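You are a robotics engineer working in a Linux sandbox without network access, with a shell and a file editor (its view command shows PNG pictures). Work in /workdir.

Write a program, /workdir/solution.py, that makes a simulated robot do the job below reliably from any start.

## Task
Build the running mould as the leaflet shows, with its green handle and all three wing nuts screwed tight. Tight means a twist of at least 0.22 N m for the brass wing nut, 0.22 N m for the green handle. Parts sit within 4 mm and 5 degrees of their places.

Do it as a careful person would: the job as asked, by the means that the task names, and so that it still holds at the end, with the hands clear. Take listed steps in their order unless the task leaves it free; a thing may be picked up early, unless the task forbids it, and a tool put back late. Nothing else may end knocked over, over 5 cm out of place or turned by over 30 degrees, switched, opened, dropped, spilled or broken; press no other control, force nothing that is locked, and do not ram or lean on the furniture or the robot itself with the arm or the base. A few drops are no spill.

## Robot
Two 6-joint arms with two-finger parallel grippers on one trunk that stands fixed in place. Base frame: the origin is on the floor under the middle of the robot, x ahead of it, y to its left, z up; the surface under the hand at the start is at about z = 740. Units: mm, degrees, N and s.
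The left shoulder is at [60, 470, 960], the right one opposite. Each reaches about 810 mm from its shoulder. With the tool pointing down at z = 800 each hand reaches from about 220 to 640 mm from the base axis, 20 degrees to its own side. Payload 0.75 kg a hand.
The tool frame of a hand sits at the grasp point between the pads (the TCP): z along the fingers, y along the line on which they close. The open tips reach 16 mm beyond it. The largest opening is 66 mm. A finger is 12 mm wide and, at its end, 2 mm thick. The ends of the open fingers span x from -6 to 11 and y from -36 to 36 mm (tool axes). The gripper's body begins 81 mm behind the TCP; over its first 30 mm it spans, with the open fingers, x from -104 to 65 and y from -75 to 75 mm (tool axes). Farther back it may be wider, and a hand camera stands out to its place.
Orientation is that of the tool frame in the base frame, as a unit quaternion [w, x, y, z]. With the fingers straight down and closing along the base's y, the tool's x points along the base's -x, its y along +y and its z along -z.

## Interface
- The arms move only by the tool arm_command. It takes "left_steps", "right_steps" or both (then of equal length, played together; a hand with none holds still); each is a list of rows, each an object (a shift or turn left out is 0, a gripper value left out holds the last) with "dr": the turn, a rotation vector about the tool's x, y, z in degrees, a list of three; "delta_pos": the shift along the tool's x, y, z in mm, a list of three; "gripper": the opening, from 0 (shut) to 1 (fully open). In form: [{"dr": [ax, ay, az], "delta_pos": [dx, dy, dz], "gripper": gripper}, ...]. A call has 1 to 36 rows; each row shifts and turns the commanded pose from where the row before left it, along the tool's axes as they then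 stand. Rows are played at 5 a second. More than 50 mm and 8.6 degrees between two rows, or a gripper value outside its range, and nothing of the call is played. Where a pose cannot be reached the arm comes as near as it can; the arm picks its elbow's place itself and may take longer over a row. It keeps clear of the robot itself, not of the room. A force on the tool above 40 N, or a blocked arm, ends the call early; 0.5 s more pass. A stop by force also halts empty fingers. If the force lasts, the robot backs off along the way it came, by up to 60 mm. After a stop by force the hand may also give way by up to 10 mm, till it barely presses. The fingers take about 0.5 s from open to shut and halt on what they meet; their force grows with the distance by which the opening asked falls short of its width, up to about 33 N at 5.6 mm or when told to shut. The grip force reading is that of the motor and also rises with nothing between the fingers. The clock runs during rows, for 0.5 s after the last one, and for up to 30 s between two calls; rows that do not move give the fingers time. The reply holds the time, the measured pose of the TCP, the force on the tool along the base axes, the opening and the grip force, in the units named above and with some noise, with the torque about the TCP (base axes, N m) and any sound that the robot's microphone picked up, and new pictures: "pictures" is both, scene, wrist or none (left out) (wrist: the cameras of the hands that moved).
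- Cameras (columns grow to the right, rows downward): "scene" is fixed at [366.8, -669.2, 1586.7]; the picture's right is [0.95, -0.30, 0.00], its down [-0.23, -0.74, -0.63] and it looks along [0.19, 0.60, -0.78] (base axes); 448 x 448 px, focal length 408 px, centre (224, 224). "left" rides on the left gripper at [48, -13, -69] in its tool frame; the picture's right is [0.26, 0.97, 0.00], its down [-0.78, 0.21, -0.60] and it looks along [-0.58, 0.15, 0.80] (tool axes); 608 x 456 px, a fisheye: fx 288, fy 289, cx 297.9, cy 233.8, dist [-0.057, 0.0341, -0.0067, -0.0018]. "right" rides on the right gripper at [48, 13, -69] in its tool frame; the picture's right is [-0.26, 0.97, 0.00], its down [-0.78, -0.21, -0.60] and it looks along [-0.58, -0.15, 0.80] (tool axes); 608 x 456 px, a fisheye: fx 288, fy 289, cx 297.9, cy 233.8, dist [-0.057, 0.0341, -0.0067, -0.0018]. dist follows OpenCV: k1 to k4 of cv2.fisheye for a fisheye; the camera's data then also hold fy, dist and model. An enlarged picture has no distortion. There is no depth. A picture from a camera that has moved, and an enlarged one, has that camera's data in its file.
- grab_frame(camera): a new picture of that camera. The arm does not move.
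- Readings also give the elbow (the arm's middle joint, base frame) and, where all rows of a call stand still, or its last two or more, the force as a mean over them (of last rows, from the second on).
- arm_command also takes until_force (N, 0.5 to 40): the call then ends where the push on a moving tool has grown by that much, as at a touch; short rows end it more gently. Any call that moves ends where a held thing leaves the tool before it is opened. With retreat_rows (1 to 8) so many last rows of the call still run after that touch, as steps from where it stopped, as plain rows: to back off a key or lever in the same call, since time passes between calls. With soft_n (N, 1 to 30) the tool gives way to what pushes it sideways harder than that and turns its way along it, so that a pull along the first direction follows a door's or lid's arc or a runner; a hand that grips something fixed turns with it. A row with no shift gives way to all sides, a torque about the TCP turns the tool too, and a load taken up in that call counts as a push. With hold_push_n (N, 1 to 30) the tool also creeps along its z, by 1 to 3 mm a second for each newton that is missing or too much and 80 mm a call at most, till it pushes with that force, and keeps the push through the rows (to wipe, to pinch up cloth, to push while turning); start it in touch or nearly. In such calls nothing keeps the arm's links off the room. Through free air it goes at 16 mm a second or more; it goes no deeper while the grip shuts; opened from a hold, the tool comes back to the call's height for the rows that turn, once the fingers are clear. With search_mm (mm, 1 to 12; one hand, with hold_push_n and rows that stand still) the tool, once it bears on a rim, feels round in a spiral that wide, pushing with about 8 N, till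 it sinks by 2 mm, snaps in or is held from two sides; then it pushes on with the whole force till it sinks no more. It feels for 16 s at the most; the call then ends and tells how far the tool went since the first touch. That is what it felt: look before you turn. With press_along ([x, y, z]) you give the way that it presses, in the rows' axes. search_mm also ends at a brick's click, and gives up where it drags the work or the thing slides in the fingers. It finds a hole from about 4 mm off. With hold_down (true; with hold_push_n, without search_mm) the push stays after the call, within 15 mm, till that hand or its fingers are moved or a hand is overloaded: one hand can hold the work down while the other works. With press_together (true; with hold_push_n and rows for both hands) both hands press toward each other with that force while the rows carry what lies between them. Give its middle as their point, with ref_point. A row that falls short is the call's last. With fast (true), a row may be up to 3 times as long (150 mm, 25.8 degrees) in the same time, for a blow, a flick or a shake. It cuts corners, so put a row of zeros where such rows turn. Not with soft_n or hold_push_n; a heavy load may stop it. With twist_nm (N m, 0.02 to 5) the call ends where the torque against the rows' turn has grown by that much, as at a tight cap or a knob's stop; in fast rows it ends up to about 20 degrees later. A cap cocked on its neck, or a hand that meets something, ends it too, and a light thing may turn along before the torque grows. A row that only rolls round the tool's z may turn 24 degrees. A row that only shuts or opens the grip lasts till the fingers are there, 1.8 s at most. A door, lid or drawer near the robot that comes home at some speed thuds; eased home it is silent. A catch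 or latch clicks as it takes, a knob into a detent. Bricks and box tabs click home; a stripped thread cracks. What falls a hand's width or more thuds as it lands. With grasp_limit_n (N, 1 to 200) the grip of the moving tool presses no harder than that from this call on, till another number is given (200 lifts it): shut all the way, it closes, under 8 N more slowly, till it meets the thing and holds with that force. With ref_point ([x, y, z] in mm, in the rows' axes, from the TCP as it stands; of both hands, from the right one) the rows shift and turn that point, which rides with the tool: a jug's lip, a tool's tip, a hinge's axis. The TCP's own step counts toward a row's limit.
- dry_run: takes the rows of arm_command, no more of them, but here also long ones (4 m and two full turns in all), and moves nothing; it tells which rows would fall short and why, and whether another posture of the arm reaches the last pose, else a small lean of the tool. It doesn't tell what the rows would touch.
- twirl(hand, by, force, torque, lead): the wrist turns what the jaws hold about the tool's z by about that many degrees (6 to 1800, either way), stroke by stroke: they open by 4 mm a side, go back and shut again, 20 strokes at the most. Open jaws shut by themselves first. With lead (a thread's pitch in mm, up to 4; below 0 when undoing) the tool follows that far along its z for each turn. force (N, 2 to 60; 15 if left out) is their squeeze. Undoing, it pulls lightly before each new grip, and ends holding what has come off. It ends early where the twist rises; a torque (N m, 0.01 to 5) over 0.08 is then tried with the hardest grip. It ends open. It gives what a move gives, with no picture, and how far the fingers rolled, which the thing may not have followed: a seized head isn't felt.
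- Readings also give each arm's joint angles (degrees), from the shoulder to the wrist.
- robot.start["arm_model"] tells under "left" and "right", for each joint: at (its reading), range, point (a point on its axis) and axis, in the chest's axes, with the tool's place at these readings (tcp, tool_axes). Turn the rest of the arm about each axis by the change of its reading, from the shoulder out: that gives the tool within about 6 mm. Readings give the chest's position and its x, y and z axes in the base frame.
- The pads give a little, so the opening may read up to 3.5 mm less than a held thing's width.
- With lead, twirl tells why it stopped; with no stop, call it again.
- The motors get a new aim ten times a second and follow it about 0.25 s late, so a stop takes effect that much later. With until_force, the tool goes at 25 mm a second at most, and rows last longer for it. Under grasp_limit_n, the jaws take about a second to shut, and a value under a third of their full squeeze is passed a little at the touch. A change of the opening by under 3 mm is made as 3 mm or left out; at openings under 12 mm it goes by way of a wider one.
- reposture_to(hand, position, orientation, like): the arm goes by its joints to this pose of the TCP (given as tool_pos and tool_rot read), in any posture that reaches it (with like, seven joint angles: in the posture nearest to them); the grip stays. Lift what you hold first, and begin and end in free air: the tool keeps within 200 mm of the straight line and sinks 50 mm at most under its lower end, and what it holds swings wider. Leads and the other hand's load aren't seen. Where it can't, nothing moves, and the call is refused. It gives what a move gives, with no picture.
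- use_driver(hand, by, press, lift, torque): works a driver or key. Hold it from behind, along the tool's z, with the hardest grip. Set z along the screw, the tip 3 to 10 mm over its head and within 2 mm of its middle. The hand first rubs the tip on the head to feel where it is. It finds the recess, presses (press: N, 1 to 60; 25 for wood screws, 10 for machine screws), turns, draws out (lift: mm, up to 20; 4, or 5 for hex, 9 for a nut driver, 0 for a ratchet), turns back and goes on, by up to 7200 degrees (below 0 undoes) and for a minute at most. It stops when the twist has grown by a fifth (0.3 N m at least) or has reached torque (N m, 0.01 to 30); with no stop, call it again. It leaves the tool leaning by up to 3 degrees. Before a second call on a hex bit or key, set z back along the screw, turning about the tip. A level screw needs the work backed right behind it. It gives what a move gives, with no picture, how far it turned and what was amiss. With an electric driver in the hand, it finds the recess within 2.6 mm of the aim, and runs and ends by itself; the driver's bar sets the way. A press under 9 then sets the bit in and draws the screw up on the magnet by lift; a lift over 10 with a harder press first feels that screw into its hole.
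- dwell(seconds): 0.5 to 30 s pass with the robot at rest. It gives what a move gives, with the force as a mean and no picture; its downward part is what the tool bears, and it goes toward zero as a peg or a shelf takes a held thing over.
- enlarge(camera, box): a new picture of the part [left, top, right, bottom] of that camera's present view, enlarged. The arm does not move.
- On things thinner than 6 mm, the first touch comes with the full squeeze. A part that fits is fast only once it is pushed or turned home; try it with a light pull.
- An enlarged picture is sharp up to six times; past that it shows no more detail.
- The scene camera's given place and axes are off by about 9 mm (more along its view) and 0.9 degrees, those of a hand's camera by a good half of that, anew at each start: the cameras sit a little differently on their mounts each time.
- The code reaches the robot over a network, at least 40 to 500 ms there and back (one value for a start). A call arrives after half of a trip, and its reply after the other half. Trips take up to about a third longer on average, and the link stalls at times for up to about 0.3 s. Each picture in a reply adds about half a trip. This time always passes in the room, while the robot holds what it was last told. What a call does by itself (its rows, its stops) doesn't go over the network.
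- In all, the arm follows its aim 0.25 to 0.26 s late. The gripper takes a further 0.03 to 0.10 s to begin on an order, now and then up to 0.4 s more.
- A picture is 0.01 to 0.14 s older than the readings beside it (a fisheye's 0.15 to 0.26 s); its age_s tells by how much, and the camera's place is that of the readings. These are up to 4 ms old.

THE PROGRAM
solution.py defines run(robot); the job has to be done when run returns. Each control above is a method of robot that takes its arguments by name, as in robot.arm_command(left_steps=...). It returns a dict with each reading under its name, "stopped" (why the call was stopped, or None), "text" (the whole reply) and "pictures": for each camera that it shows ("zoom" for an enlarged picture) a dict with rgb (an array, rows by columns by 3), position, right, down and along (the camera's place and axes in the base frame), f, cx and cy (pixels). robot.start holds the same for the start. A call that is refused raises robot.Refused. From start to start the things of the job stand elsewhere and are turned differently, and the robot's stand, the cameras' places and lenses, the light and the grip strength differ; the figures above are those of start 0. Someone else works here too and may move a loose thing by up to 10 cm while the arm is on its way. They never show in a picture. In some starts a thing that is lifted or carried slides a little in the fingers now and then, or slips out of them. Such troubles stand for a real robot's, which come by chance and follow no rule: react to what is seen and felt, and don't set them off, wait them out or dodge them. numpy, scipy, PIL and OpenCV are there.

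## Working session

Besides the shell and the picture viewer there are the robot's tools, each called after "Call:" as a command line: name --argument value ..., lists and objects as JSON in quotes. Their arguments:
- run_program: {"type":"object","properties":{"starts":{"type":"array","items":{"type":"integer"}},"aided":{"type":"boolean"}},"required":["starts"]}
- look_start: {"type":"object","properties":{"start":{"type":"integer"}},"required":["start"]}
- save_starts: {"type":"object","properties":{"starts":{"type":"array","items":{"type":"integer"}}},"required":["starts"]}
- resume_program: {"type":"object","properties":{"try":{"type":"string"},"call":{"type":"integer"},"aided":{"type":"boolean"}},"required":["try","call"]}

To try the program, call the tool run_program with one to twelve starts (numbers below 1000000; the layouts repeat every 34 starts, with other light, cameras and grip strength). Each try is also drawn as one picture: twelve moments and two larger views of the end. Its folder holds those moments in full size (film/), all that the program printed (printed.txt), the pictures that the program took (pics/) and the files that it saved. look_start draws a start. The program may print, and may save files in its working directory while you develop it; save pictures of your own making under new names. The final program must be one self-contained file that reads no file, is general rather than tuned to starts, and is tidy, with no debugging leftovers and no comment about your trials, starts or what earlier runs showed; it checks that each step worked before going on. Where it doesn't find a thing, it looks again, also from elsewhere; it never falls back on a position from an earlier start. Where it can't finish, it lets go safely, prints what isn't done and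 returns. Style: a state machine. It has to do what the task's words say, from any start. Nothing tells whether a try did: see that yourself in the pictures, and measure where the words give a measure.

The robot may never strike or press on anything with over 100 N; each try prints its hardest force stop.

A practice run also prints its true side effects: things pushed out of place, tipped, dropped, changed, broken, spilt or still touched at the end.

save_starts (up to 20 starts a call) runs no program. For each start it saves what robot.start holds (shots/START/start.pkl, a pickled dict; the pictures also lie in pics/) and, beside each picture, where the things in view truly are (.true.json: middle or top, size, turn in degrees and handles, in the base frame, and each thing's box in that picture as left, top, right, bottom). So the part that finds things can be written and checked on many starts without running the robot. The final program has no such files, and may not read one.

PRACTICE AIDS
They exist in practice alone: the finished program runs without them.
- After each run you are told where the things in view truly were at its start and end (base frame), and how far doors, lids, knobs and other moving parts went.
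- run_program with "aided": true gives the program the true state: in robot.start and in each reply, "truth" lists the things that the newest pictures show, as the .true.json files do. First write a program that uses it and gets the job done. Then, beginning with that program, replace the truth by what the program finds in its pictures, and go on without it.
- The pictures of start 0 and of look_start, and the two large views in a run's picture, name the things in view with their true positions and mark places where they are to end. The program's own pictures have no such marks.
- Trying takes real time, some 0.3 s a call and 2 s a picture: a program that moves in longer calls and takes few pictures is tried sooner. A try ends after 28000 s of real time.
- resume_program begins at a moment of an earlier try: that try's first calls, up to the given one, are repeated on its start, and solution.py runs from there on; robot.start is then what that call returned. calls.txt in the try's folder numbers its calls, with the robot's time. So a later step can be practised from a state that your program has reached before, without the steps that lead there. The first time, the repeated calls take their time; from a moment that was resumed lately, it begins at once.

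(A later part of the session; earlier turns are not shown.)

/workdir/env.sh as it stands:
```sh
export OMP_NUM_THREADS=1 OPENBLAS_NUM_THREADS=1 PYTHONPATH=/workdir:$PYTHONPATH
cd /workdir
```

```bash
. /workdir/env.sh; cd /workdir; cat src/p9_*.py
```

```text
# ---------------------------------------------------------------- building the mould

FEELERS = np.vstack([np.zeros((2, 3)), circle(0.9, 5)[[0, 2, 4, 1, 3]], circle(1.7, 5)[[1, 3, 0, 2, 4]]])
SWINGS = (0, 0, 1, -1, 0, 2, -2, 1, -1, 0, 3, -3)


def feelers(holes, pivot):
    """Small moves with which holes feel for their studs; they turn about the pivot once that sits on a stud."""
    if pivot is None:
        return [shifted(turned(np.eye(4), rz(0.4 * swing), holes.mean(0)), off) for off, swing in zip(FEELERS, SWINGS)]
    return [turned(np.eye(4), rz(np.degrees(swing / norm(holes[0] - pivot))), pivot) for swing in SWINGS]


def gates(state, flipped):
    """The heights above its seat at which a part's holes meet their studs, and these holes."""
    far = (-89 if flipped else 89) * X
    return {State.STOCK: [(61, [[0, 0, 18]]), (21.5, [[0, 25, 18]])], State.TEMPLATE: [(32.7, [[0, 132, 70]]), (8.9, [[0, 0, 70]])],
            State.LOW_BRACE: [(30.7, [far]), (19, [-far])], State.HIGH_BRACE: [(19, [far, -far])]}[state]


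class Builder(Handler):
    """Puts the parts on the slipper's studs."""

    @property
    def slipper(self):
        return self.named('slipper')[0]

    def stud(self, name):
        return apply(levelled(self.named(STUDS[name].part)[0].T, BENCH), STUDS[name].top)

    def seats(self, state):
        """Where the part of a step belongs, as the mould now stands."""
        part, stud, nominal = PLACES[state]
        if part == 'template':
            return levelled(self.named('stock')[0].T, BENCH)[None]
        if part == 'brace':
            return brace_seats(self.stud(stud), self.stud('stock'), BENCH + nominal[0, 2, 3])
        if part in SCREWS:
            return seats(self.stud(stud)[:2], BENCH + nominal[0, 2, 3], ANY_WAY)
        return levelled(self.slipper.T, BENCH) @ nominal

    def mount(self, body, T):
        body.T = T
        body.mount(self.slipper)
        body.height = body.seat[2, 3]

    def track(self, views):
        """Fits the slipper and what is mounted on it to new pictures, if these show enough of it."""
        slipper, before = self.slipper, levelled(self.slipper.T, BENCH)
        riders = {body: levelled(body.seat, body.height) for body in self.bodies if body.base is slipper}
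        loose = {slipper: slack([4, 4, 0.3], [0.2, 0.2, 3]), **{body: slack([0.7, 0.7, 0.3], [0.3, 0.3, 1]) for body in riders}}

        def reset(T):
            slipper.T = T
            for body, seat in riders.items():
                body.seat = seat

        def attempt(T):
            reset(T)
            scores = np.array(list(fit(views, loose, self.others(*loose)).values()))
            return scores.prod(1).sum() / (scores[:, 1].sum() + 5), scores[:, 1].sum()

        score, count = attempt(before)
        if count < 40:
            trace(self, 'track: too little', count)
            return reset(before)
        if score < 0.5:
            starts = [shifted(turned(before, rz(yaw), views[0].centre), by) for yaw in (0, -3, 3) for by in [0, *circle(5, 6)]]
            score, count = attempt(max(starts, key=attempt))
        trace(self, 'track', score, int(count), difference(slipper.T, before)[[0, 1, 2, 5]], *[f'stock yaw {azimuth(b.seat[:3, 0]):.2f}' for b in riders if b.name == 'stock'])
        if score < SEEN:
            reset(before)
            raise Lost(slipper, 'is not where it was')

    def watch(self, arm, quiet=False):
        self.quiet = quiet
        view = self.glance(arm)
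        self.track([view])
        self.quiet = False
        return view

    def height(self, body, T, points):
        """How far the highest of these points of a body lies above its place at T."""
        return (apply(body.T, points) - apply(T, points))[:, 2].max()

    def feed(self, arm, goal, points, floor, step=2.5):
        """Lowers the load in short steps till these points of it are down to floor above their goal.

        It ends early where the load stands on something. Returns the height that is left.
        """
        stalls, left = 0, self.height(arm.load, goal(), points)
        while left > floor and stalls < 2:
            down = 3.5 if stalls else np.clip((left - floor) / 1.5, 2.5, step)
            self.follow(arm, [self.posture(arm, shifted(goal(), (left - down) * Z) @ inv(arm.hold))], 0.1)
            self.watch(arm, True)
            before, left = left, self.height(arm.load, goal(), points)
            stalls = stalls + 1 if before - left < 1 else 0
            trace(self, 'feed', *(apply(inv(goal()) @ arm.load.T, points) - points).round(1), f'tip {rvec(arm.hold)[1]:.1f}')
        return left

    def lower(self, arm, state, way):
        """Lets the load down over its studs, this way round. The template starts aside, so that its plate misses the stock."""
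        body, passes, met = arm.load, gates(state, way), np.zeros((0, 3))
        first, aside = passes[0][0], 4.0 * (state is State.TEMPLATE)

        def seat():
            return self.seats(state)[way]

        def above(height, off=0.0):
            return seat() @ pose(None, [off, 0, height]) @ inv(arm.hold)

        self.reach(arm, above(90 if aside else first + 25, 10 * aside))
        self.watch(arm)
        if aside:
            self.line(arm, above(90, aside))
            self.feed(arm, lambda: seat() @ pose(None, aside * X), passes[0][1], first + 14, 10)
        self.place(arm, above(first + 8), speed=30)
        self.watch(arm)
        for height, holes in passes:
            moves, met = feelers(np.array(holes), met[0] if len(met) else None), np.vstack([met, holes])
            self.feed(arm, seat, met, height + 5, 5)
            for move in moves:
                if self.feed(arm, lambda: seat() @ move, met, height - 4) < height - 3:
                    break
                self.line(arm, above(height + 3), 20)
                self.watch(arm)
            else:
                raise Setback(f'the {body.name} does not go over its studs')
        if self.feed(arm, seat, met, -3, 4) > 2.5:
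            raise Setback(f'the {body.name} does not go home')
        self.let_go(arm)
        self.mount(body, seat())
        self.watch(arm)


# ---------------------------------------------------------------- screwing

PITCH, ROLL, WIDE = 1.25, 160.0, 56.0
SEATED, HOLD = 0.07, 14.0
Twist = collections.namedtuple('Twist', 'behind deeper opening sweep torque')
TWISTS = dict(nut=Twist(80, 2, 22, 105, 0.38), handle=Twist(0, 0, 0, 70, 0.3))


class Screwer(Builder):
    """Turns the handle and the wing nuts on; the other hand holds the mould down for the last twist."""

    def upright(self, arm, point, roll):
        """A pose for the load upright at a point, with the wrist rolled about so far clockwise."""
        outward = (point - arm.shoulder) * [1, 1, 0]
        T = frame(-Z, np.cross(Z, outward), point) @ pose(rz(roll)) @ arm.hold
        return pose(levelled(T, 0)[:3, :3], point)

    def roll(self, arm, by, rate=100.0, **options):
        """Turns only the wrist, clockwise by so many degrees, at so many a second."""
        count = max(int(np.ceil(abs(by) / rate * 5)), 1)
        aims = [arm.aim + np.eye(6)[5] * arm.side * by * share for share in np.linspace(0, 1, count + 1)[1:]]
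        return self.play(arm, aims + aims[-1:], **options)

    def turn(self, arm, by, rate, torque):
        """Rolls the wrist till the twist has grown by so much; tells whether it has."""
        try:
            self.roll(arm, by, rate, twist_nm=torque)
        except Stopped as stop:
            if 'torque' not in str(stop):
                raise
            return True
        return False

    def on_stud(self, body, stud):
        return pose(levelled(body.T, 0)[:3, :3], [*self.stud(stud)[:2], body.T[2, 3]])

    def start_thread(self, arm, stud):
        """Sets the load on a stud, turns it till its thread has taken, and opens the fingers."""
        body, foot = arm.load, np.zeros((1, 3))

        def at(height, roll, off=0):
            return self.upright(arm, self.stud(stud) + off + height * Z, roll)

        def wind(height, first, last, off):
            rolls = np.linspace(first, last, 17)[1:]
            self.follow(arm, [self.posture(arm, at(height, roll, off) @ inv(arm.hold)) for roll in rolls], relax=False)
            self.watch(arm)

        self.reach(arm, at(25, -ROLL) @ inv(arm.hold))
        self.watch(arm)
        for off in FEELERS[1:]:
            self.place(arm, at(5, -ROLL, off) @ inv(arm.hold), 1.0, 30)
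            self.watch(arm)
            rest = self.feed(arm, lambda: at(0, -ROLL, off), foot, -4)
            wind(rest - 3.5, -ROLL, ROLL, off)
            sunk = self.height(body, at(0, ROLL), foot)
            trace(self, 'thread', rest, sunk, arm.q[5], arm.width)
            if sunk < -1.7:
                self.grip(arm, WIDE)
                arm.load = None
                return self.mount(body, self.on_stud(body, stud))
            wind(1, ROLL, -ROLL, off)
        raise Setback(f'the thread of the {body.name} does not take')

    def sight(self, arm, body, stud):
        """Sees how far a screw on its stud has turned and sunk."""
        view = self.watch(arm)
        starts = [self.on_stud(body, stud) @ pose(rz(yaw)) for yaw in range(0, 180, 20 if body.name == 'nut' else 180)]
        before = body.T
        score = best_fit([view], body, self.others(body), starts, slack([0.5, 0.5, 1.5], [0.5, 0.5, 15]))
        trace(self, 'sight', body.name, score, 'height', body.T[2, 3] - self.stud(stud)[2], 'yaw', azimuth(body.seat[:3, 0]), difference(body.T, before)[[0, 1, 2, 5]])
        if score < SEEN:
            body.mount(None)
            raise Lost(body, 'is not on its stud')
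        self.mount(body, self.on_stud(body, stud))

    def stances(self, arm, body, stud, behind, sweep):
        """Tool poses round a screw with the fingers so far behind its wings, from which the wrist can sweep on."""
        T = self.on_stud(body, stud)
        tools = np.array([T @ pose(rz(behind + yaw)) @ GRASPS[body.name][0].T for yaw in range(0, 360, 180 if body.name == 'nut' else 15)])
        rolls = arm.side * arm.postures(tools)[:, 5]
        return [tools[i] for i in np.argsort(rolls) if -ROLL - 6 < rolls[i] < ROLL + 6 - sweep]

    def hover(self, arm, body, stud, T):
        """Brings the open fingers above a tool pose at a screw."""
        self.back_off(arm)
        self.grip(arm, WIDE)
        self.reach(arm, shifted(T, RISE * Z))

    def straddle(self, arm, body, stud, T):
        """Stands the open fingers round a screw in this pose, corrected by a look at the screw."""
        stance = inv(body.T) @ T

        def tool():
            options = [body.T @ pose(rz(yaw)) @ stance for yaw in (0, 180)]
            return min(options, key=lambda option: gap(option, T)[1])

        if arm.tool()[2, 3] > T[2, 3] + 15:
            self.sight(arm, body, stud)
            self.line(arm, tool(), 35)
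        else:
            self.roll(arm, arm.side * (self.posture(arm, T)[5] - arm.q[5]))
        self.sight(arm, body, stud)
        if self.settle(arm, tool(), 0.9, 4) > 4:
            raise Setback(f'the fingers do not get round the {body.name}')

    def run_down(self, body, stud, seat):
        """Turns a screw down by strokes of the wrist, till it meets its seat at this height."""
        arm = min(self.arms, key=lambda arm: upright_strain(arm, body.centre[None] + 15 * Z)[0] + ramp(norm(arm.tool()[:3, 3] - body.centre), 50, 100))
        for _ in range(18):
            stances = self.stances(arm, body, stud, 0, 140)
            if not stances:
                raise Lost(self.slipper, 'is out of reach')
            if arm.adrift or gap(arm.tool(), stances[0])[0] > 10:
                self.hover(arm, body, stud, stances[0])
            self.straddle(arm, body, stud, stances[0])
            self.grip(arm, 0)
            start, left = arm.side * arm.q[5], body.T[2, 3] - seat
            stopped = self.turn(arm, ROLL - start, 100 if left > 2.2 else 45, SEATED)
            rolled = arm.side * arm.q[5] - start
            trace(self, 'stroke', left, start, rolled, stopped, arm.twist, arm.width)
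            self.mount(body, shifted(body.T @ pose(rz(-rolled)), -rolled / 360 * PITCH * Z))
            self.grip(arm, WIDE)
            if stopped and body.T[2, 3] < seat + 1.2:
                return self.back_off(arm)
        raise Setback(f'the {body.name} does not come down on its seat')

    def prop(self, state, worker, postures):
        """The cost and the pose with which the other hand best holds the mould, clear of the worker's postures."""
        arm, tools, best = self.other(worker), levelled(self.slipper.T, BENCH) @ props(state), (np.inf, None)
        for cost, T in sorted(zip(strain(arm, tools, True), tools), key=lambda option: option[0]):
            for back in (0, RISE):
                above = backed(shifted(T, 12 * Z), back, True)
                q, hand = arm.postures(above), [arm.hand(above, 0)]
                free = room(arm, q, hand, self.bodies) if cost < best[0] and np.isfinite(q).all() else 0
                apart = min(arm_gap(arm, q, hand, worker, posture) for posture in postures) if free > 4 else 0
                cost += ramp(free, 11, 4) + ramp(apart, 40, 15) if apart > 15 else np.inf
            best = min(best, (cost, T), key=lambda option: option[0])
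        return best

    def hold_down(self, arm, T):
        above = shifted(T, 12 * Z)
        self.grip(arm, 0)
        self.go(arm, self.posture(arm, backed(above, RISE, True)))
        self.place(arm, above, 2.5)
        self.line(arm, shifted(T, -Z), 20)
        way, aims = np.sign(self.posture(arm, shifted(T, -9 * Z)) - arm.q), []
        for arm.push in np.linspace(0, HOLD, 6):
            aims.append(arm.aim_for(arm.q, way))
        self.play(arm, aims + aims[-1:])
        trace(self, 'holding', difference(arm.tool(), T)[:3], apply(inv(self.slipper.T), T[:3, 3]), angle_between(T[:3, 2], -Z))
        if arm.tool()[2, 3] < T[2, 3] - 6:
            raise Setback('the holding hand has missed the mould')

    def back_off(self, arm):
        """Takes a hand up and away from what it is near."""
        if arm.push:
            arm.push = 0.0
            self.line(arm, shifted(arm.tool(), 12 * Z), 20)
            self.withdraw(arm, backed(arm.tool(), RISE, True))
        for _ in range(3):
            if self.clearance(arm, arm.q) < 15:
                self.withdraw(arm, shifted(arm.tool(), 35 * Z))

    def team(self, state, body):
        """The cost, the arm and the pose for the last twist of a screw, and the pose in which the other hand holds the mould."""
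        twist, stud, options = TWISTS[body.name], PLACES[state].stud, []
        for arm in self.arms:
            for T in self.stances(arm, body, stud, twist.behind, twist.sweep)[::1 if body.name == 'nut' else 4]:
                swept = arm.postures(np.array([T @ pose(rz(roll)) for roll in np.linspace(0, twist.sweep, 4)] + [shifted(T, RISE * Z)]))
                cost = upright_strain(arm, T[None, :3, 3])[0]
                if np.isfinite(swept).all() and all(cost + 0.5 < option[0] for option in options):
                    holding, prop = self.prop(state, arm, swept)
                    options.append((cost + holding, arm, shifted(T, -twist.deeper * Z), prop))
        return min(options, key=lambda option: option[0], default=(np.inf, None, None, None))

    def tighten(self, state, body):
        """Twists a seated screw tight: the handle in the grip, a nut by the sides of its wings. Tells whether it is."""
        twist, stud, (cost, arm, T, prop) = TWISTS[body.name], PLACES[state].stud, self.team(state, body)
        if not np.isfinite(cost):
            raise Setback('no hand can hold the mould')
        self.hover(arm, body, stud, T)
        self.hold_down(self.other(arm), prop)
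        self.straddle(arm, body, stud, T)
        self.grip(arm, twist.opening)
        start = arm.q[5]
        tight = self.turn(arm, twist.sweep, 20, twist.torque)
        trace(self, 'twist', tight, arm.side * (arm.q[5] - start), arm.twist, arm.width)
        self.grip(arm, WIDE)
        self.sight(arm, body, stud)
        self.back_off(arm)
        self.back_off(self.other(arm))
        return tight
```

```bash
. /workdir/env.sh; cd /workdir; cat src/p9z*.py src/dev1.py src/go.py fresh.sh mk.py sv.py lib.py
```

```text
# ---------------------------------------------------------------- the job

THINGS = dict(leaflet=1, stock=1, slipper=1, brace=2, template=1, rest=1, handle=1, nut=3)
PATIENCE, AWKWARD = 8, 4.5


class Job(Screwer):
    """The state machine: a state for each step of the leaflet, and one that deals with setbacks."""

    def __init__(self, robot):
        super().__init__(robot)
        self.site = self.trouble = None
        self.parts, self.finished, self.setbacks = {}, set(), collections.Counter()

    def run(self):
        handlers = {State.SURVEY: self.look_about, State.PREPARE: self.prepare, State.SLIPPER: self.set_slipper,
                    State.CHECK: self.check, State.RECOVER: self.recover, State.GIVE_UP: self.give_up}
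        handlers.update({state: functools.partial(self.screw_on if place.part in SCREWS else self.put_on, state)
                         for state, place in PLACES.items() if place.stud})
        state = self.pending()
        while state is not State.DONE:
            try:
                trace(self, '==', state.name)
                state = handlers[state]()
            except Exception as trouble:
                print(f'{state.name}: {trouble}')
                trace(self, blame(trouble))
                self.trouble = trouble
                self.setbacks[self.pending()] += 1
                if state is State.GIVE_UP:
                    return
                state = State.RECOVER if self.setbacks[self.pending()] < PATIENCE else State.GIVE_UP

    def pending(self):
        return next(state for state in State if state not in self.finished)

    def finish(self, state):
        self.finished.add(state)
        return self.pending()

    def part(self, state):
        """The part for a step: of like parts, the one in a hand, or else by the shortest ways."""
        if state in self.parts and self.parts[state].base:
            return self.parts[state]
        name = PLACES[state].part
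        steps = [s for s, place in PLACES.items() if place.part == name and not (s in self.parts and self.parts[s].base)]
        loose, held = [body for body in self.named(name) if not body.base], [arm.load for arm in self.arms]

        def cost(order):
            ways = [norm(body.centre - (self.site @ PLACES[s].seats[0])[:3, 3]) ** 2 for s, body in zip(steps, order)]
            return order[0] not in held, sum(ways)

        self.parts.update(zip(steps, min(itertools.permutations(loose), key=cost)))
        return self.parts[state]

    def look_about(self):
        """Calibrates the arms and finds all things; what is missing is sought again from other postures."""
        self.bodies, views = [], self.survey(10.0 * bool(self.setbacks))
        if not calibrate(self.arms, views):
            raise Setback('the pictures of the bench do not agree')
        self.bench = bench_outline(views)
        for again in (False, True):
            for name, count in THINGS.items():
                if len(self.named(name)) < count:
                    self.bodies += find(views, name, LEAFLET_AREA if name == 'leaflet' else WORK_AREA, self.bench, self.bodies,
                                        count - len(self.named(name)))
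            missing = [name for name, count in THINGS.items() if len(self.named(name)) < count]
            trace(self, *[f'{b.name[:4]} {b.score:.2f}' for b in self.bodies], missing)
            if missing and not again:
                views += self.survey(10.0)
        if set(missing) - {'leaflet'}:
            raise Setback(f'not found: {", ".join(missing)}')
        return self.finish(State.SURVEY)

    def prepare(self):
        """Chooses where to build, and clears that site."""
        if self.site is None:
            self.site = self.best_site()
            trace(self, 'site', self.site[:2, 3], azimuth(self.site[:3, 0]), gap(self.site, self.slipper.T))
        self.make_room(False)
        return self.finish(State.PREPARE)

    def best_site(self):
        """The site that does best in a rehearsal, of those that look about as good at first sight."""
        options = []
        for site, rough in zip(*sites(self, self.slipper)):
            if all(rough + 16 < cost for cost, _ in options):
                options.append((rough + self.rehearse(site), site))
                trace(self, 'site?', site[:2, 3], azimuth(site[:3, 0]), rough, options[-1][0] - rough)
        return min(options, key=lambda option: option[0])[1]

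    def rehearse(self, site):
        """What it would cost to bring the large parts to a site and to tighten the screws there."""
        stage, cost, mould = copy.copy(self), 0.0, ghosts(site)
        fixtures = [body for body in self.bodies if body.name not in GRASPS]
        gone = [body for body in self.others(*fixtures) if min(separation(body, ghost) for ghost in mould[:2]) < ELBOW_ROOM]
        for index, (state, place) in enumerate(PLACES.items()):
            if place.part in SCREWS:
                stage.bodies, screw = fixtures + mould[:index + 1], mould[index]
                cost += min(2 * max(stage.team(state, screw.at(screw.T @ pose(rz(yaw))))[0] for yaw in (0, 60, 120)), 2 * DEAD_END)
            elif place.part != 'brace':
                body = self.named(place.part)[0]
                cost += min(Plan(self, body, site @ place.seats, 0.0, mould[:index], gone=gone).total, DEAD_END)
                gone.append(body)
        return cost

    def make_room(self, foresee):
        """Puts aside the parts that lie on the site and, with foresight, those that the mould would bar the way to."""
        self.reserved = ghosts(self.site)
        states = [state for state, place in PLACES.items() if place.stud and state not in self.finished]
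        for state in states * 2:
            body, standing = self.part(state), ghosts(self.site, state)
            task, held = (body, self.site @ PLACES[state].seats, 0.0, standing), any(arm.load is body for arm in self.arms)
            if body.base:
                continue
            if foresee and not held and picking_cost(self, body, self.others(body)) > AWKWARD and best_slide(self, body):
                self.slide(body)
            move = held or min(separation(body, ghost) for ghost in standing[:2]) < ELBOW_ROOM - 6
            if foresee and not move:
                gone = [self.part(earlier) for earlier in states[:states.index(state)]]
                move = Plan(self, *task, aside=True).total + 0.7 < min(Plan(self, *task, gone=gone).total, DEAD_END)
            if move:
                self.put_aside(*task)

    def put_aside(self, body, goals, costs, standing):
        step = self.bring(body, goals, costs, standing, True)
        self.put(step.arm, step.T)

    def set_slipper(self):
        if (np.array(gap(self.site, self.slipper.T)) > (12, 5)).any():
            step = self.bring(self.slipper, [self.site])
            self.put(step.arm, step.T)
        self.site = levelled(self.slipper.T, BENCH)
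        self.make_room(True)
        return self.finish(State.SLIPPER)

    def put_on(self, state):
        body = self.part(state)
        if not body.base:
            step = self.bring(body, self.seats(state))
            self.lower(step.arm, state, int(np.argmin([gap(seat, step.T)[1] for seat in self.seats(state)])))
        return self.finish(state)

    def screw_on(self, state):
        body, stud = self.part(state), PLACES[state].stud
        if not body.base:
            self.start_thread(self.bring(body, self.seats(state)).arm, stud)
        self.run_down(body, stud, self.seats(state)[0, 2, 3])
        if not self.tighten(state, body):
            raise Setback(f'the {body.name} is not tight yet')
        return self.finish(state)

    def check(self):
        """Looks the mould over from several sides and takes the hands away."""
        views = self.look_round(self.slipper.at(self.slipper.T @ pose(None, 50 * Y)), 3, 280)
        self.track(views)
        for state, body in self.parts.items():
            twin = body.at(body.T)
            score = refine(views, twin, self.others(body), loose=slack(3, 3))
            trace(self, state.name, score, difference(twin.T, body.T))
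        for arm in self.arms:
            self.park(arm)
        print('The running mould is built.')
        return State.DONE

    def recover(self):
        """Frees the hands and looks again where everything is."""
        for arm in self.arms:
            if arm.load and arm.width < 0.5 * arm.grasp.width:
                arm.load = None
            if not arm.load and not arm.push and self.clearance(arm, arm.q) < 15:
                self.grip(arm, arm.width + 16)
            self.back_off(arm)
        if State.SURVEY in self.finished:
            views = self.survey(10.0 * (self.setbacks[self.pending()] > 1))
            if isinstance(self.trouble, Lost):
                views += self.look_round(self.trouble.body, 3, 200 + self.trouble.body.shape.radius)
            self.review(views, self.others(*(arm.load for arm in self.arms)))
        return self.pending()

    def give_up(self):
        """Says what is not done, puts down what is held and takes the hands away."""
        print('Not done:', ', '.join(state.name.lower().replace('_', ' ') for state in PLACES if state not in self.finished))
        for arm in self.arms:
            self.back_off(arm)
            if arm.load:
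                self.put_aside(arm.load, [arm.load.T], 0.0, [])
            self.park(arm)
        return State.DONE


def run(robot):
    Job(robot).run()
import pickle, time, io, base64, zlib
np.set_printoptions(precision=2,suppress=True,linewidth=170)
class _P(pickle.Pickler):
    def persistent_id(s,o):
        if isinstance(o,type) and globals().get(o.__name__) is o and o.__module__==Arm.__module__: return ('g',o.__name__)
        if isinstance(o,Log): return ('robot',0)
        if isinstance(o,(View,Exception)): return ('view',0)
        if isinstance(o,np.ndarray) and o.ndim==3 and o.dtype==np.uint8: return ('img',o.shape)
        if isinstance(o,Shape):
            for k,v in SHAPES.items():
                if v is o: return ('shape',k)
class _U(pickle.Unpickler):
    def persistent_load(s,p): return Exception if p[1] in ('Lost','Stuck') else globals()[p[1]] if p[0]=='g' else s.robot if p[0]=='robot' else None if p[0]=='view' else np.broadcast_to(np.uint8(0),p[1]) if p[0]=='img' else SHAPES[p[1]]
def freeze(o):
    f=io.BytesIO(); _P(f).dump(o); return zlib.compress(f.getvalue())
def thaw(b,robot):
    u=_U(io.BytesIO(zlib.decompress(b))); u.robot=robot; return u.load()
class Log:
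    def __init__(s,robot,n=0):
        s.r=robot; s.n=n; s.Refused=robot.Refused; s.start=robot.start; s.rig=None; s.add('start',{},robot.start,None)
    def add(s,name,kw,r,state):
        d={k:v for k,v in r.items() if k not in('pictures','text')}; d['_before']=state
        d['text']=r.get('text')
        d['pictures']={c:{k:(v if k!='rgb' else cv2.imencode('.png',v)[1]) for k,v in p.items()} for c,p in (r.get('pictures') or {}).items()}
        with open('log.pkl','ab') as f: pickle.dump((s.n,name,kw,d),f)
        s.n+=1; s.last=r
    def __getattr__(s,name):
        def f(**kw):
            state=freeze(s.rig) if s.rig else None
            r=getattr(s.r,name)(**kw); s.add(name,kw,r,state)
            for a in s.rig.arms if s.rig else []:
                if a.name+'_steps' in kw or kw.get('hand')==a.name: a.was=(a.aim,a.sent,bool(r.get('stopped')))
            return r
        return f
def restore(robot,cls=None):
    robot=Log(robot,CALL); rig=thaw(base64.b64decode(STATE),robot); robot.rig=rig
    if cls: rig.__class__=cls
    for a in rig.arms:
        a.read(robot.start); a.push=getattr(a,'push',0.0)
        if not hasattr(a,'sent'): a.told(a.aim); a.adrift=True
        elif a.adrift and hasattr(a,'was'): a.aim,a.sent,a.adrift=a.was
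    return rig
def say(rig,*a): print(f'[{rig.robot.n-1}]',*a,flush=True)
def finish(rig): rig.robot.dwell(seconds=0.5)
def trace(rig,*a):
    if 'last' in getattr(rig.robot,'__dict__',{}) and not getattr(rig,'quiet',0): say(rig,*[f'{x:.2f}' if isinstance(x,float) else x for x in a])
def show(steps): return ' '.join(f"{s.arm.name[0]}{'SGDA'[s.kind]}({s.T[0,3]:.0f},{s.T[1,3]:.0f}|t{angle_between((s.T@s.grasp.T)[:3,2],-Z):.0f})" for s in steps)
def blame(e):
    import traceback
    tb=traceback.extract_tb(e.__traceback__)
    s=type(e).__name__+' '+'>'.join(f'{f.name}:{f.lineno}' for f in tb[1:])
    if not isinstance(e,Setback): print(s); raise e
    return s
def run(robot):
    if 'CALL' in globals():
        rig=restore(robot,Job)
        for k,v in dict(site=None,trouble=None,parts={},finished={State.SURVEY},setbacks=collections.Counter()).items(): rig.__dict__.setdefault(k,v)
    else:
        robot=Log(robot); rig=Job(robot); robot.rig=rig
    rig.run(); finish(rig)
cd /workdir; cat src/p[1-9]*.py src/dev1.py src/go.py > solution.py
"""python mk.py exp.py RUN CALL : builds solution.py that resumes with the state after that call"""
from lib import *
exp,run,call=sys.argv[1],sys.argv[2],int(sys.argv[3])
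L=dv.load(run,False)
nxt=[d for d in L if d['_n']==call+1 and d.get('_before')]
if nxt: st=nxt[0]['_before']
if nxt and int(run[:3])<25 and call!=70:
    rig=thaw(st,Log.__new__(Log)); base=[r for r in RUNS if r.split('_')[1]==run.split('_')[1]][0]
    for a,e in zip(rig.arms,pickle.load(open(f'runs/{base}/cal.pkl','rb'))[0]): a.errors=e
    st=freeze(rig)
if call==70 or not nxt:
    assert call==70
    rig=rig_of(run)
    st=freeze(rig)
src=''.join(open(f).read() for f in sorted(glob.glob('src/p[1-9]*.py')))+open('src/dev1.py').read()
open('solution.py','w').write(src+f'CALL={call}\nSTATE={base64.b64encode(st)!r}\n'+''.join(open(f).read() for f in exp.split(',')))
print(len(st),'bytes of state')
"""python sv.py RUN n1 n2 ... : draws the views of these calls with the state that followed"""
from lib import *
run=sys.argv[1]; L=dv.load(run); ims=[]; ns=[int(n) for n in sys.argv[2:] if n[0]!='-']; raw='-r' in sys.argv
for n in ns:
    v,rig=view_at(L,n)
    later=[d for d in L if d['_n']==n+1]
    if later: rig=thaw(later[0]['_before'],None)
    for a in rig.arms:
        if a.load: a.load.T=a.tool(v.q if a.name==v.arm.name else None)@a.hold
    im=draw(v,[] if raw else [b for b in rig.bodies if b.name!='leaflet'],k=2)
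    if v.lens is not None and '-f' not in sys.argv: im=im[150:850,250:950]
    ims.append(cv2.resize(im,(700,int(700*im.shape[0]/im.shape[1])),interpolation=cv2.INTER_AREA))
dv.save('tmp/a.png',ims,2 if len(ims)<5 else 3,1.0 if len(ims)<5 else 0.72,ns)
import sys,pickle,glob,json,time
sys.path.insert(0,'/workdir')
import dv
for f in sorted(glob.glob('/workdir/src/p[1-9]*.py')): exec(compile(open(f).read(),f,'exec'))
def draw(v,bodies,col=(255,255,0),k=2,hide=None):
    im=cv2.resize(dv.bright(v.rgb),None,fx=k,fy=k,interpolation=cv2.INTER_CUBIC)
    for b in bodies:
        i,sh,e=edge_points(v,b,hide or bodies,5/k)
        for u in (v.project(apply(b.T,e[:,0]+sh[:,None]*(e[:,1]-e[:,0])))+0.5)*k-0.5: cv2.circle(im,tuple((u*8).round().astype(int)),4,col,-1,cv2.LINE_AA,3)
    return im
def survey_of(run):
    L=dv.load(run); arms={h:Arm(h,L[0]) for h in('left','right')}; E,VT=pickle.load(open(f'/workdir/runs/{run}/cal.pkl','rb'))
    for a,e in zip(arms.values(),E): a.errors=e
    V=[]
    for d,(h,q,T) in zip([d for d in L if d['_name']=='grab_frame'],VT):
        a=arms[h]; v=View(d['pictures'][h],T,[a.hand(T@inv(a.eye()),66,False)]); v.arm,v.q,v.width=a,q,66; V.append(v)
    return list(arms.values()),V,L
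NAMES={'mould slipper':'slipper','mould stock':'stock','zinc template':'template','red brace':'brace','green handle':'handle','brass wing nut':'nut','template rest':'rest','leaflet':'leaflet'}
def truth_of(L):
    out=[]
    for d in L:
        for t in d.get('truth') or []:
            if not any(t['name']==o['name'] and norm(np.subtract(t['centre'],o['centre']))<8 for o in out): out.append(t)
    return out
RUNS=sorted(r.split('/')[-1] for r in glob.glob('/workdir/runs/009_*')+glob.glob('/workdir/runs/010_*')+glob.glob('/workdir/runs/017_*')+glob.glob('/workdir/runs/018_*'))
RUNS.sort(key=lambda r:int(r.split('start')[1]))
exec(open('/workdir/src/dev1.py').read())
def state_at(L,n):
    """the rig as it was before call n"""
    return thaw([d for d in L if d['_n']==n][0]['_before'],None)
def view_at(L,n):
    d=[d for d in L if d['_n']==n][0]; rig=thaw(d['_before'],None); h=d['_kw']['camera']; arm=[a for a in rig.arms if a.name==h][0]
    if 'left_tool_pos' in d: arm.read(d)
    if d['_name']=='grab_frame':
        p=d['pictures'][h]; q=arm.q; v=View(p,arm.camera(q),[arm.hand(arm.tool(q),whole=False),rig.other(arm).hand()])
    else:
        p=d['pictures']['zoom']; q=arm.q; v=View(p,arm.camera(q)@inv(arm.chain(q)[2]@arm.mount)@picture_pose(p),[arm.hand(arm.tool(q),whole=False),rig.other(arm).hand()])
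    v.arm,v.q,v.width=arm,q,arm.width
    return v,rig
def rig_of(run):
    import os
    f=f'/workdir/tmp/rig_{run}.pkl'
    if not os.path.exists(f):
        A,V,L=survey_of(run); rig=Builder.__new__(Builder); rig.robot=Log.__new__(Log); rig.arms=A; rig.random=np.random.default_rng(0)
        rig.bodies=[Body(n,SHAPES[n],T) for n,T in pickle.load(open(f'/workdir/tmp/det_{run}.pkl','rb'))]
        rig.bench=bench_outline(V); rig.reserved=[]
        for a in A: a.read(L[70]); a.told(a.aim_for(a.q)); a.adrift=True
        open(f,'wb').write(freeze(rig))
    return thaw(open(f,'rb').read(),Log.__new__(Log))
```

```bash
. /workdir/env.sh; cd /workdir; ls runs | tail -8; grep -n "" runs/036_start17/printed.txt | cut -c1-170 | sed -n 1,110p
```

```text
033_start0
034_start0
035_start0
036_start0
036_start17
036_start3
036_start8
037_start0
1:[0] == SURVEY
2:[72] leaf 0.68 stoc 0.83 slip 0.74 brac 0.84 brac 0.81 temp 0.58 rest 0.76 hand 0.67 nut 0.75 nut 0.74 nut 0.72 []
3:[72] leaf 0.68 stoc 0.83 slip 0.74 brac 0.84 brac 0.81 temp 0.58 rest 0.76 hand 0.67 nut 0.75 nut 0.74 nut 0.72 []
4:[72] == PREPARE
5:[72] site? [340. 100.] 180.00 3.26 12.74
6:[72] site [340. 100.] 180.00 (95.97297350569528, 0.912843617586716)
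7:[72] == SLIPPER
8:[72] slipper lS(436,92|t0) lG(340,100|t0)
9:[76] confirm slipper 0.63 [ 0.33  0.73 -0.64  0.   -0.36 -0.09]
10:[80] confirm slipper 0.48 [-0.61 -0.22  0.03  0.14 -0.01 -0.06]
11:[86] inspect slipper 0.47 [-0.44  0.58 -0.86 -0.38  0.43 -0.21] 49.70
12:[86] slipper lG(340,100|t1)
13:[89] inspect slipper 0.47 [ 0.03 -0.08 -0.01  0.15 -0.02  0.02] 49.70
14:[96] confirm slipper 0.62 [ 0.21  0.81 -0.6   0.08 -0.34 -0.  ]
15:[96] == STOCK
16:[96] stock lS(408,269|t0) lG(340,93|t0)
17:[100] confirm stock 0.80 [ 0.15  1.23  0.31  0.68 -0.06 -0.1 ]
18:[103] confirm stock 0.84 [-0.25 -0.3   0.45 -0.26  0.02  0.04]
19:[110] inspect stock 0.65 [ 1.12  0.16 -2.11 -0.29  0.01 -0.21] 17.60
20:[110] stock lG(340,93|t0)
21:[113] inspect stock 0.77 [ 0.33 -0.1   0.15  0.13  0.38 -0.1 ] 17.60
22:[113] track 0.75 413 [ 0.38 -0.42 -0.09  0.15]
23:[116] inspect stock 0.77 [-0.    0.01 -0.   -0.02  0.04  0.  ] 17.60
24:[116] track 0.76 442 [ 0.09 -0.15 -0.11  0.01]
25:[119] feed [-0.8  0.7 66.9] tip -127.3
26:[122] feed [-0.2  0.4 64.3] tip -127.3
27:[125] feed [-0.1  0.5 62.6] tip -127.2
28:[128] feed [-0.5  0.8 62.6] tip -127.1
29:[131] feed [ 0.8 -0.8 62.5] tip -125.8
30:[134] inspect stock 0.82 [-0.02  0.02  0.09  0.    0.03  0.01] 17.60
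31:[134] track 0.75 446 [ 0.14  0.01 -0.08  0.03]
32:[137] feed [ 0.3  0.7 62.1] tip -124.9
33:[140] feed [-0.3  1.  62.1] tip -124.3
34:[143] inspect stock 0.83 [-0.06  0.05  0.04 -0.03 -0.03  0.02] 17.60
35:[143] track 0.73 413 [-0.14  0.07 -0.1  -0.03]
36:[146] feed [ 0.6  0.1 62.4] tip -124.3
37:[149] feed [ 0.1  0.6 62.2] tip -124.1
38:[152] feed [-0.2  0.9 62.2] tip -123.1
39:[155] inspect stock 0.83 [-0.    0.01  0.05  0.    0.05  0.  ] 17.60
40:[155] track 0.72 445 [ 0.1  -0.01 -0.11  0.05]
41:[158] feed [ 0.6 -1.2 62.9] tip -121.3
42:[161] feed [-0.7  2.5 62.1] tip -121.2
43:[164] feed [-0.   2.3 62.1] tip -120.4
44:[167] inspect stock 0.82 [-0.04  0.03  0.07 -0.01  0.01  0.01] 17.60
45:[167] track 0.71 416 [-0.13 -0.   -0.19 -0.1 ]
46:[170] feed [ 0.7  0.9 62.1] tip -120.3
47:[173] feed [-0.6  1.8 62.1] tip -120.3
48:[176] feed [-0.7  1.7 62.2] tip -120.2
49:[179] inspect stock 0.82 [-0.03  0.01  0.01  0.   -0.02  0.01] 17.60
50:[179] track 0.70 431 [ 0.72  0.14  0.02 -0.14]
51:[182] feed [-0.9 -0.1 62.2] tip -119.9
52:[185] feed [-1.1 -0.6 62.1] tip -118.1
53:[188] inspect stock 0.78 [-0.06  0.03  0.09 -0.01  0.04  0.  ] 17.60
54:[188] track 0.69 362 [ 0.36  0.28 -0.02  0.02]
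55:[191] feed [-1.3  0.4 62.1] tip -118.1
56:[194] feed [-0.8  1.  62. ] tip -117.9
57:[197] feed [-1.2  0.5 62.1] tip -116.5
58:[200] inspect stock 0.76 [-0.12  0.02  0.09  0.01 -0.01  0.01] 17.60
59:[200] track 0.71 338 [-0.1   0.16  0.07 -0.06]
60:[203] feed [-0.2 -0.5 62.2] tip -116.4
61:[206] feed [-1.1  0.8 62. ] tip -116.0
62:[209] feed [-1.4  2.6 61.8] tip -115.6
63:[212] inspect stock 0.77 [ 0.16  0.01 -0.12 -0.01  0.04  0.01] 17.60
64:[212] track 0.73 332 [-0.76  0.13 -0.09  0.07]
65:[215] feed [-0.3  0.2 61.9] tip -115.5
66:[218] feed [-2.1  0.7 61.8] tip -115.3
67:[221] feed [-1.6 -0.2 62. ] tip -114.2
68:[224] inspect stock 0.73 [ 0.    0.01  0.03 -0.    0.03  0.02] 17.60
69:[224] track 0.69 310 [-0.11  0.2  -0.13 -0.03]
70:[227] feed [-1.9  0.5 63. ] tip -114.2
71:[230] feed [-1.8  0.8 61.8] tip -114.2
72:[233] feed [-1.6  1.  62. ] tip -114.1
73:[236] feed [-2.1  1.1 61.9] tip -113.7
74:[239] inspect stock 0.72 [ 0.03  0.05  0.   -0.02  0.    0.03] 17.60
75:[239] track 0.73 283 [ 0.46 -0.27  0.04  0.04]
76:[242] feed [ 0.6 -0.4 62. ] tip -113.6
77:[245] feed [-0.8  0.8 61.9] tip -113.4
78:[248] feed [-1.   1.  61.7] tip -112.9
79:[251] inspect stock 0.69 [ 0.35 -0.04 -0.21  0.02  0.08 -0.01] 17.60
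80:[251] track 0.72 301 [ 0.05 -0.14  0.11 -0.01]
81:[254] feed [ 0.7  0.2 61.8] tip -112.7
82:[257] feed [-0.6  1.  61.6] tip -112.6
83:[260] feed [ 0.  -0.  61.6] tip -112.3
84:[263] inspect stock 0.71 [ 0.17 -0.04 -0.12  0.03  0.07 -0.02] 17.60
85:[263] track 0.72 293 [ 0.2   0.2  -0.09 -0.02]
86:STOCK: the stock does not go over its studs
87:[263] Setback put_on:2329>lower:1986
88:[263] == RECOVER
89:[299] == STOCK
90:[299] stock lG(340,93|t27)
91:[302] inspect stock 0.65 [11.51  0.1  -8.28 -0.12  8.79  0.1 ] 17.60
92:[302] track 0.74 193 [ 0.74 -0.18 -0.01 -0.01]
93:[305] inspect stock 0.64 [ 1.73  0.05 -0.96 -0.04 -0.07  0.01] 17.60
94:[305] track 0.73 145 [-0.17  0.19 -0.03 -0.01]
95:[308] feed [-0.7 -1.6 66.2] tip -106.6
96:[311] feed [-0.6 -1.1 63.8] tip -106.6
97:[314] feed [-0.5  0.5 61.6] tip -106.5
98:[317] feed [-1.2  1.1 61.2] tip -106.3
99:[320] feed [-1.2  0.3 61.2] tip -105.5
100:[323] inspect stock 0.65 [ 2.51  0.01 -1.88 -0.02  0.04 -0.01] 17.60
101:[323] track 0.69 128 [-0.11 -0.1  -0.02  0.02]
102:[326] feed [ 0.1 -1.  61.3] tip -105.1
103:[329] feed [-0.8  1.4 61.5] tip -104.5
104:[332] feed [-0.4  0.6 61.2] tip -103.8
105:[335] inspect stock 0.59 [ 0.23  0.   -0.2   0.01  0.02 -0.01] 17.60
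106:[335] track 0.67 89 [ 0.03  0.04  0.04 -0.02]
107:[338] feed [-1.4  0.8 62.8] tip -103.8
108:[341] feed [-1.  -0.3 61.4] tip -103.6
109:[344] feed [-0.9  0.1 60.8] tip -103.2
110:[347] feed [-0.7  1.6 61.3] tip -102.8
```

```bash
. /workdir/env.sh; cd /workdir; timeout 120 python sv.py 036_start17 116 128 143 188; grep -n "" runs/036_start17/printed.txt | cut -c1-170 | sed -n 110,260p | grep -v feed | head -70
```

```text
111:[350] inspect stock 0.56 [-0.19 -0.01  0.13 -0.01  0.03  0.  ] 17.60
112:[350] track 0.71 72 [ 0.07 -0.    0.1   0.07]
116:[362] inspect stock 0.57 [-0.05 -0.   -0.    0.    0.04  0.02] 17.60
117:[362] track 0.64 57 [-0.02  0.33  0.03  0.06]
121:[374] inspect stock 0.61 [ 0.07 -0.03 -0.08  0.    0.02 -0.03] 17.60
122:[374] track: too little 34.00
126:[386] inspect stock 0.62 [ 6.14  0.17 -3.74 -0.16 -0.32  0.24] 17.60
127:[386] track: too little 0.00
144:[437] inspect stock 0.41 [  8.3   -0.18 -10.49  -0.     9.2   -0.02] 17.60
145:[437] track: too little 0.00
149:[449] inspect stock 0.44 [ 0.04 -0.19  0.19  0.02 -0.14 -0.23] 17.60
150:[449] track: too little 0.00
155:[464] inspect stock 0.26 [-0.29 -0.32 -1.03  0.33  0.92  0.03] 17.60
156:[464] track: too little 0.00
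159:[473] inspect stock 0.23 [ 0.01  0.3  -1.62  0.21  1.44  0.48] 17.60
160:[473] track: too little 0.00
163:[482] inspect stock 0.26 [ 0.55 -0.42  0.41  0.05 -0.36 -0.43] 17.60
164:[482] track: too little 0.00
169:[497] inspect stock 0.28 [-2.47 -0.92  0.32  0.43 -0.19 -0.61] 17.60
170:[497] track: too little 0.00
173:[506] inspect stock 0.24 [-2.29  0.27  0.21  0.09 -0.19  0.39] 17.60
174:[506] track: too little 0.00
179:[521] inspect stock 0.24 [-0.65  0.57 -0.6  -0.43  0.31  0.23] 17.60
180:[521] track: too little 0.00
185:[536] inspect stock 0.29 [-1.02  1.36 -1.71 -0.44  1.3   1.26] 17.60
186:[536] track: too little 0.00
191:[551] inspect stock 0.29 [ 0.3  -0.55  0.25  0.23 -0.1  -0.39] 17.60
192:[551] track: too little 0.00
195:[560] inspect stock 0.24 [  4.45  -0.75 -15.64  -0.61   8.41  -0.59] 17.60
196:[560] track: too little 0.00
206:[590] inspect stock 0.17 [ 1.87 -0.1   0.58  0.18 -0.66 -0.19] 17.60
207:[590] track: too little 0.00
208:STOCK: the stock does not go over its studs
209:[590] Setback put_on:2329>lower:1986
210:[590] == RECOVER
211:[628] == STOCK
212:[628] stock 
213:STOCK: there is no free way to move the stock
214:[628] Stuck put_on:2328>bring:1840
215:[628] == RECOVER
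216:[663] == STOCK
217:[663] stock 
218:STOCK: there is no free way to move the stock
219:[663] Stuck put_on:2328>bring:1840
220:[663] == RECOVER
221:[697] == STOCK
222:[697] stock 
223:STOCK: there is no free way to move the stock
224:[697] Stuck put_on:2328>bring:1840
225:[697] == RECOVER
226:[731] == STOCK
227:[731] stock 
228:STOCK: there is no free way to move the stock
229:[731] Stuck put_on:2328>bring:1840
230:[731] == RECOVER
231:[765] == STOCK
232:[765] stock 
233:STOCK: there is no free way to move the stock
234:[765] Stuck put_on:2328>bring:1840
235:[765] == RECOVER
236:[799] == STOCK
237:[799] stock 
238:STOCK: there is no free way to move the stock
239:[799] Stuck put_on:2328>bring:1840
240:[799] == GIVE_UP
241:Not done: stock, template, handle, low brace, high brace, low nut, high nut, stock nut
242:[799] stock 
243:GIVE_UP: there is no free way to move the stock
244:[799] Stuck give_up:2375>put_aside:2314>bring:1840
```

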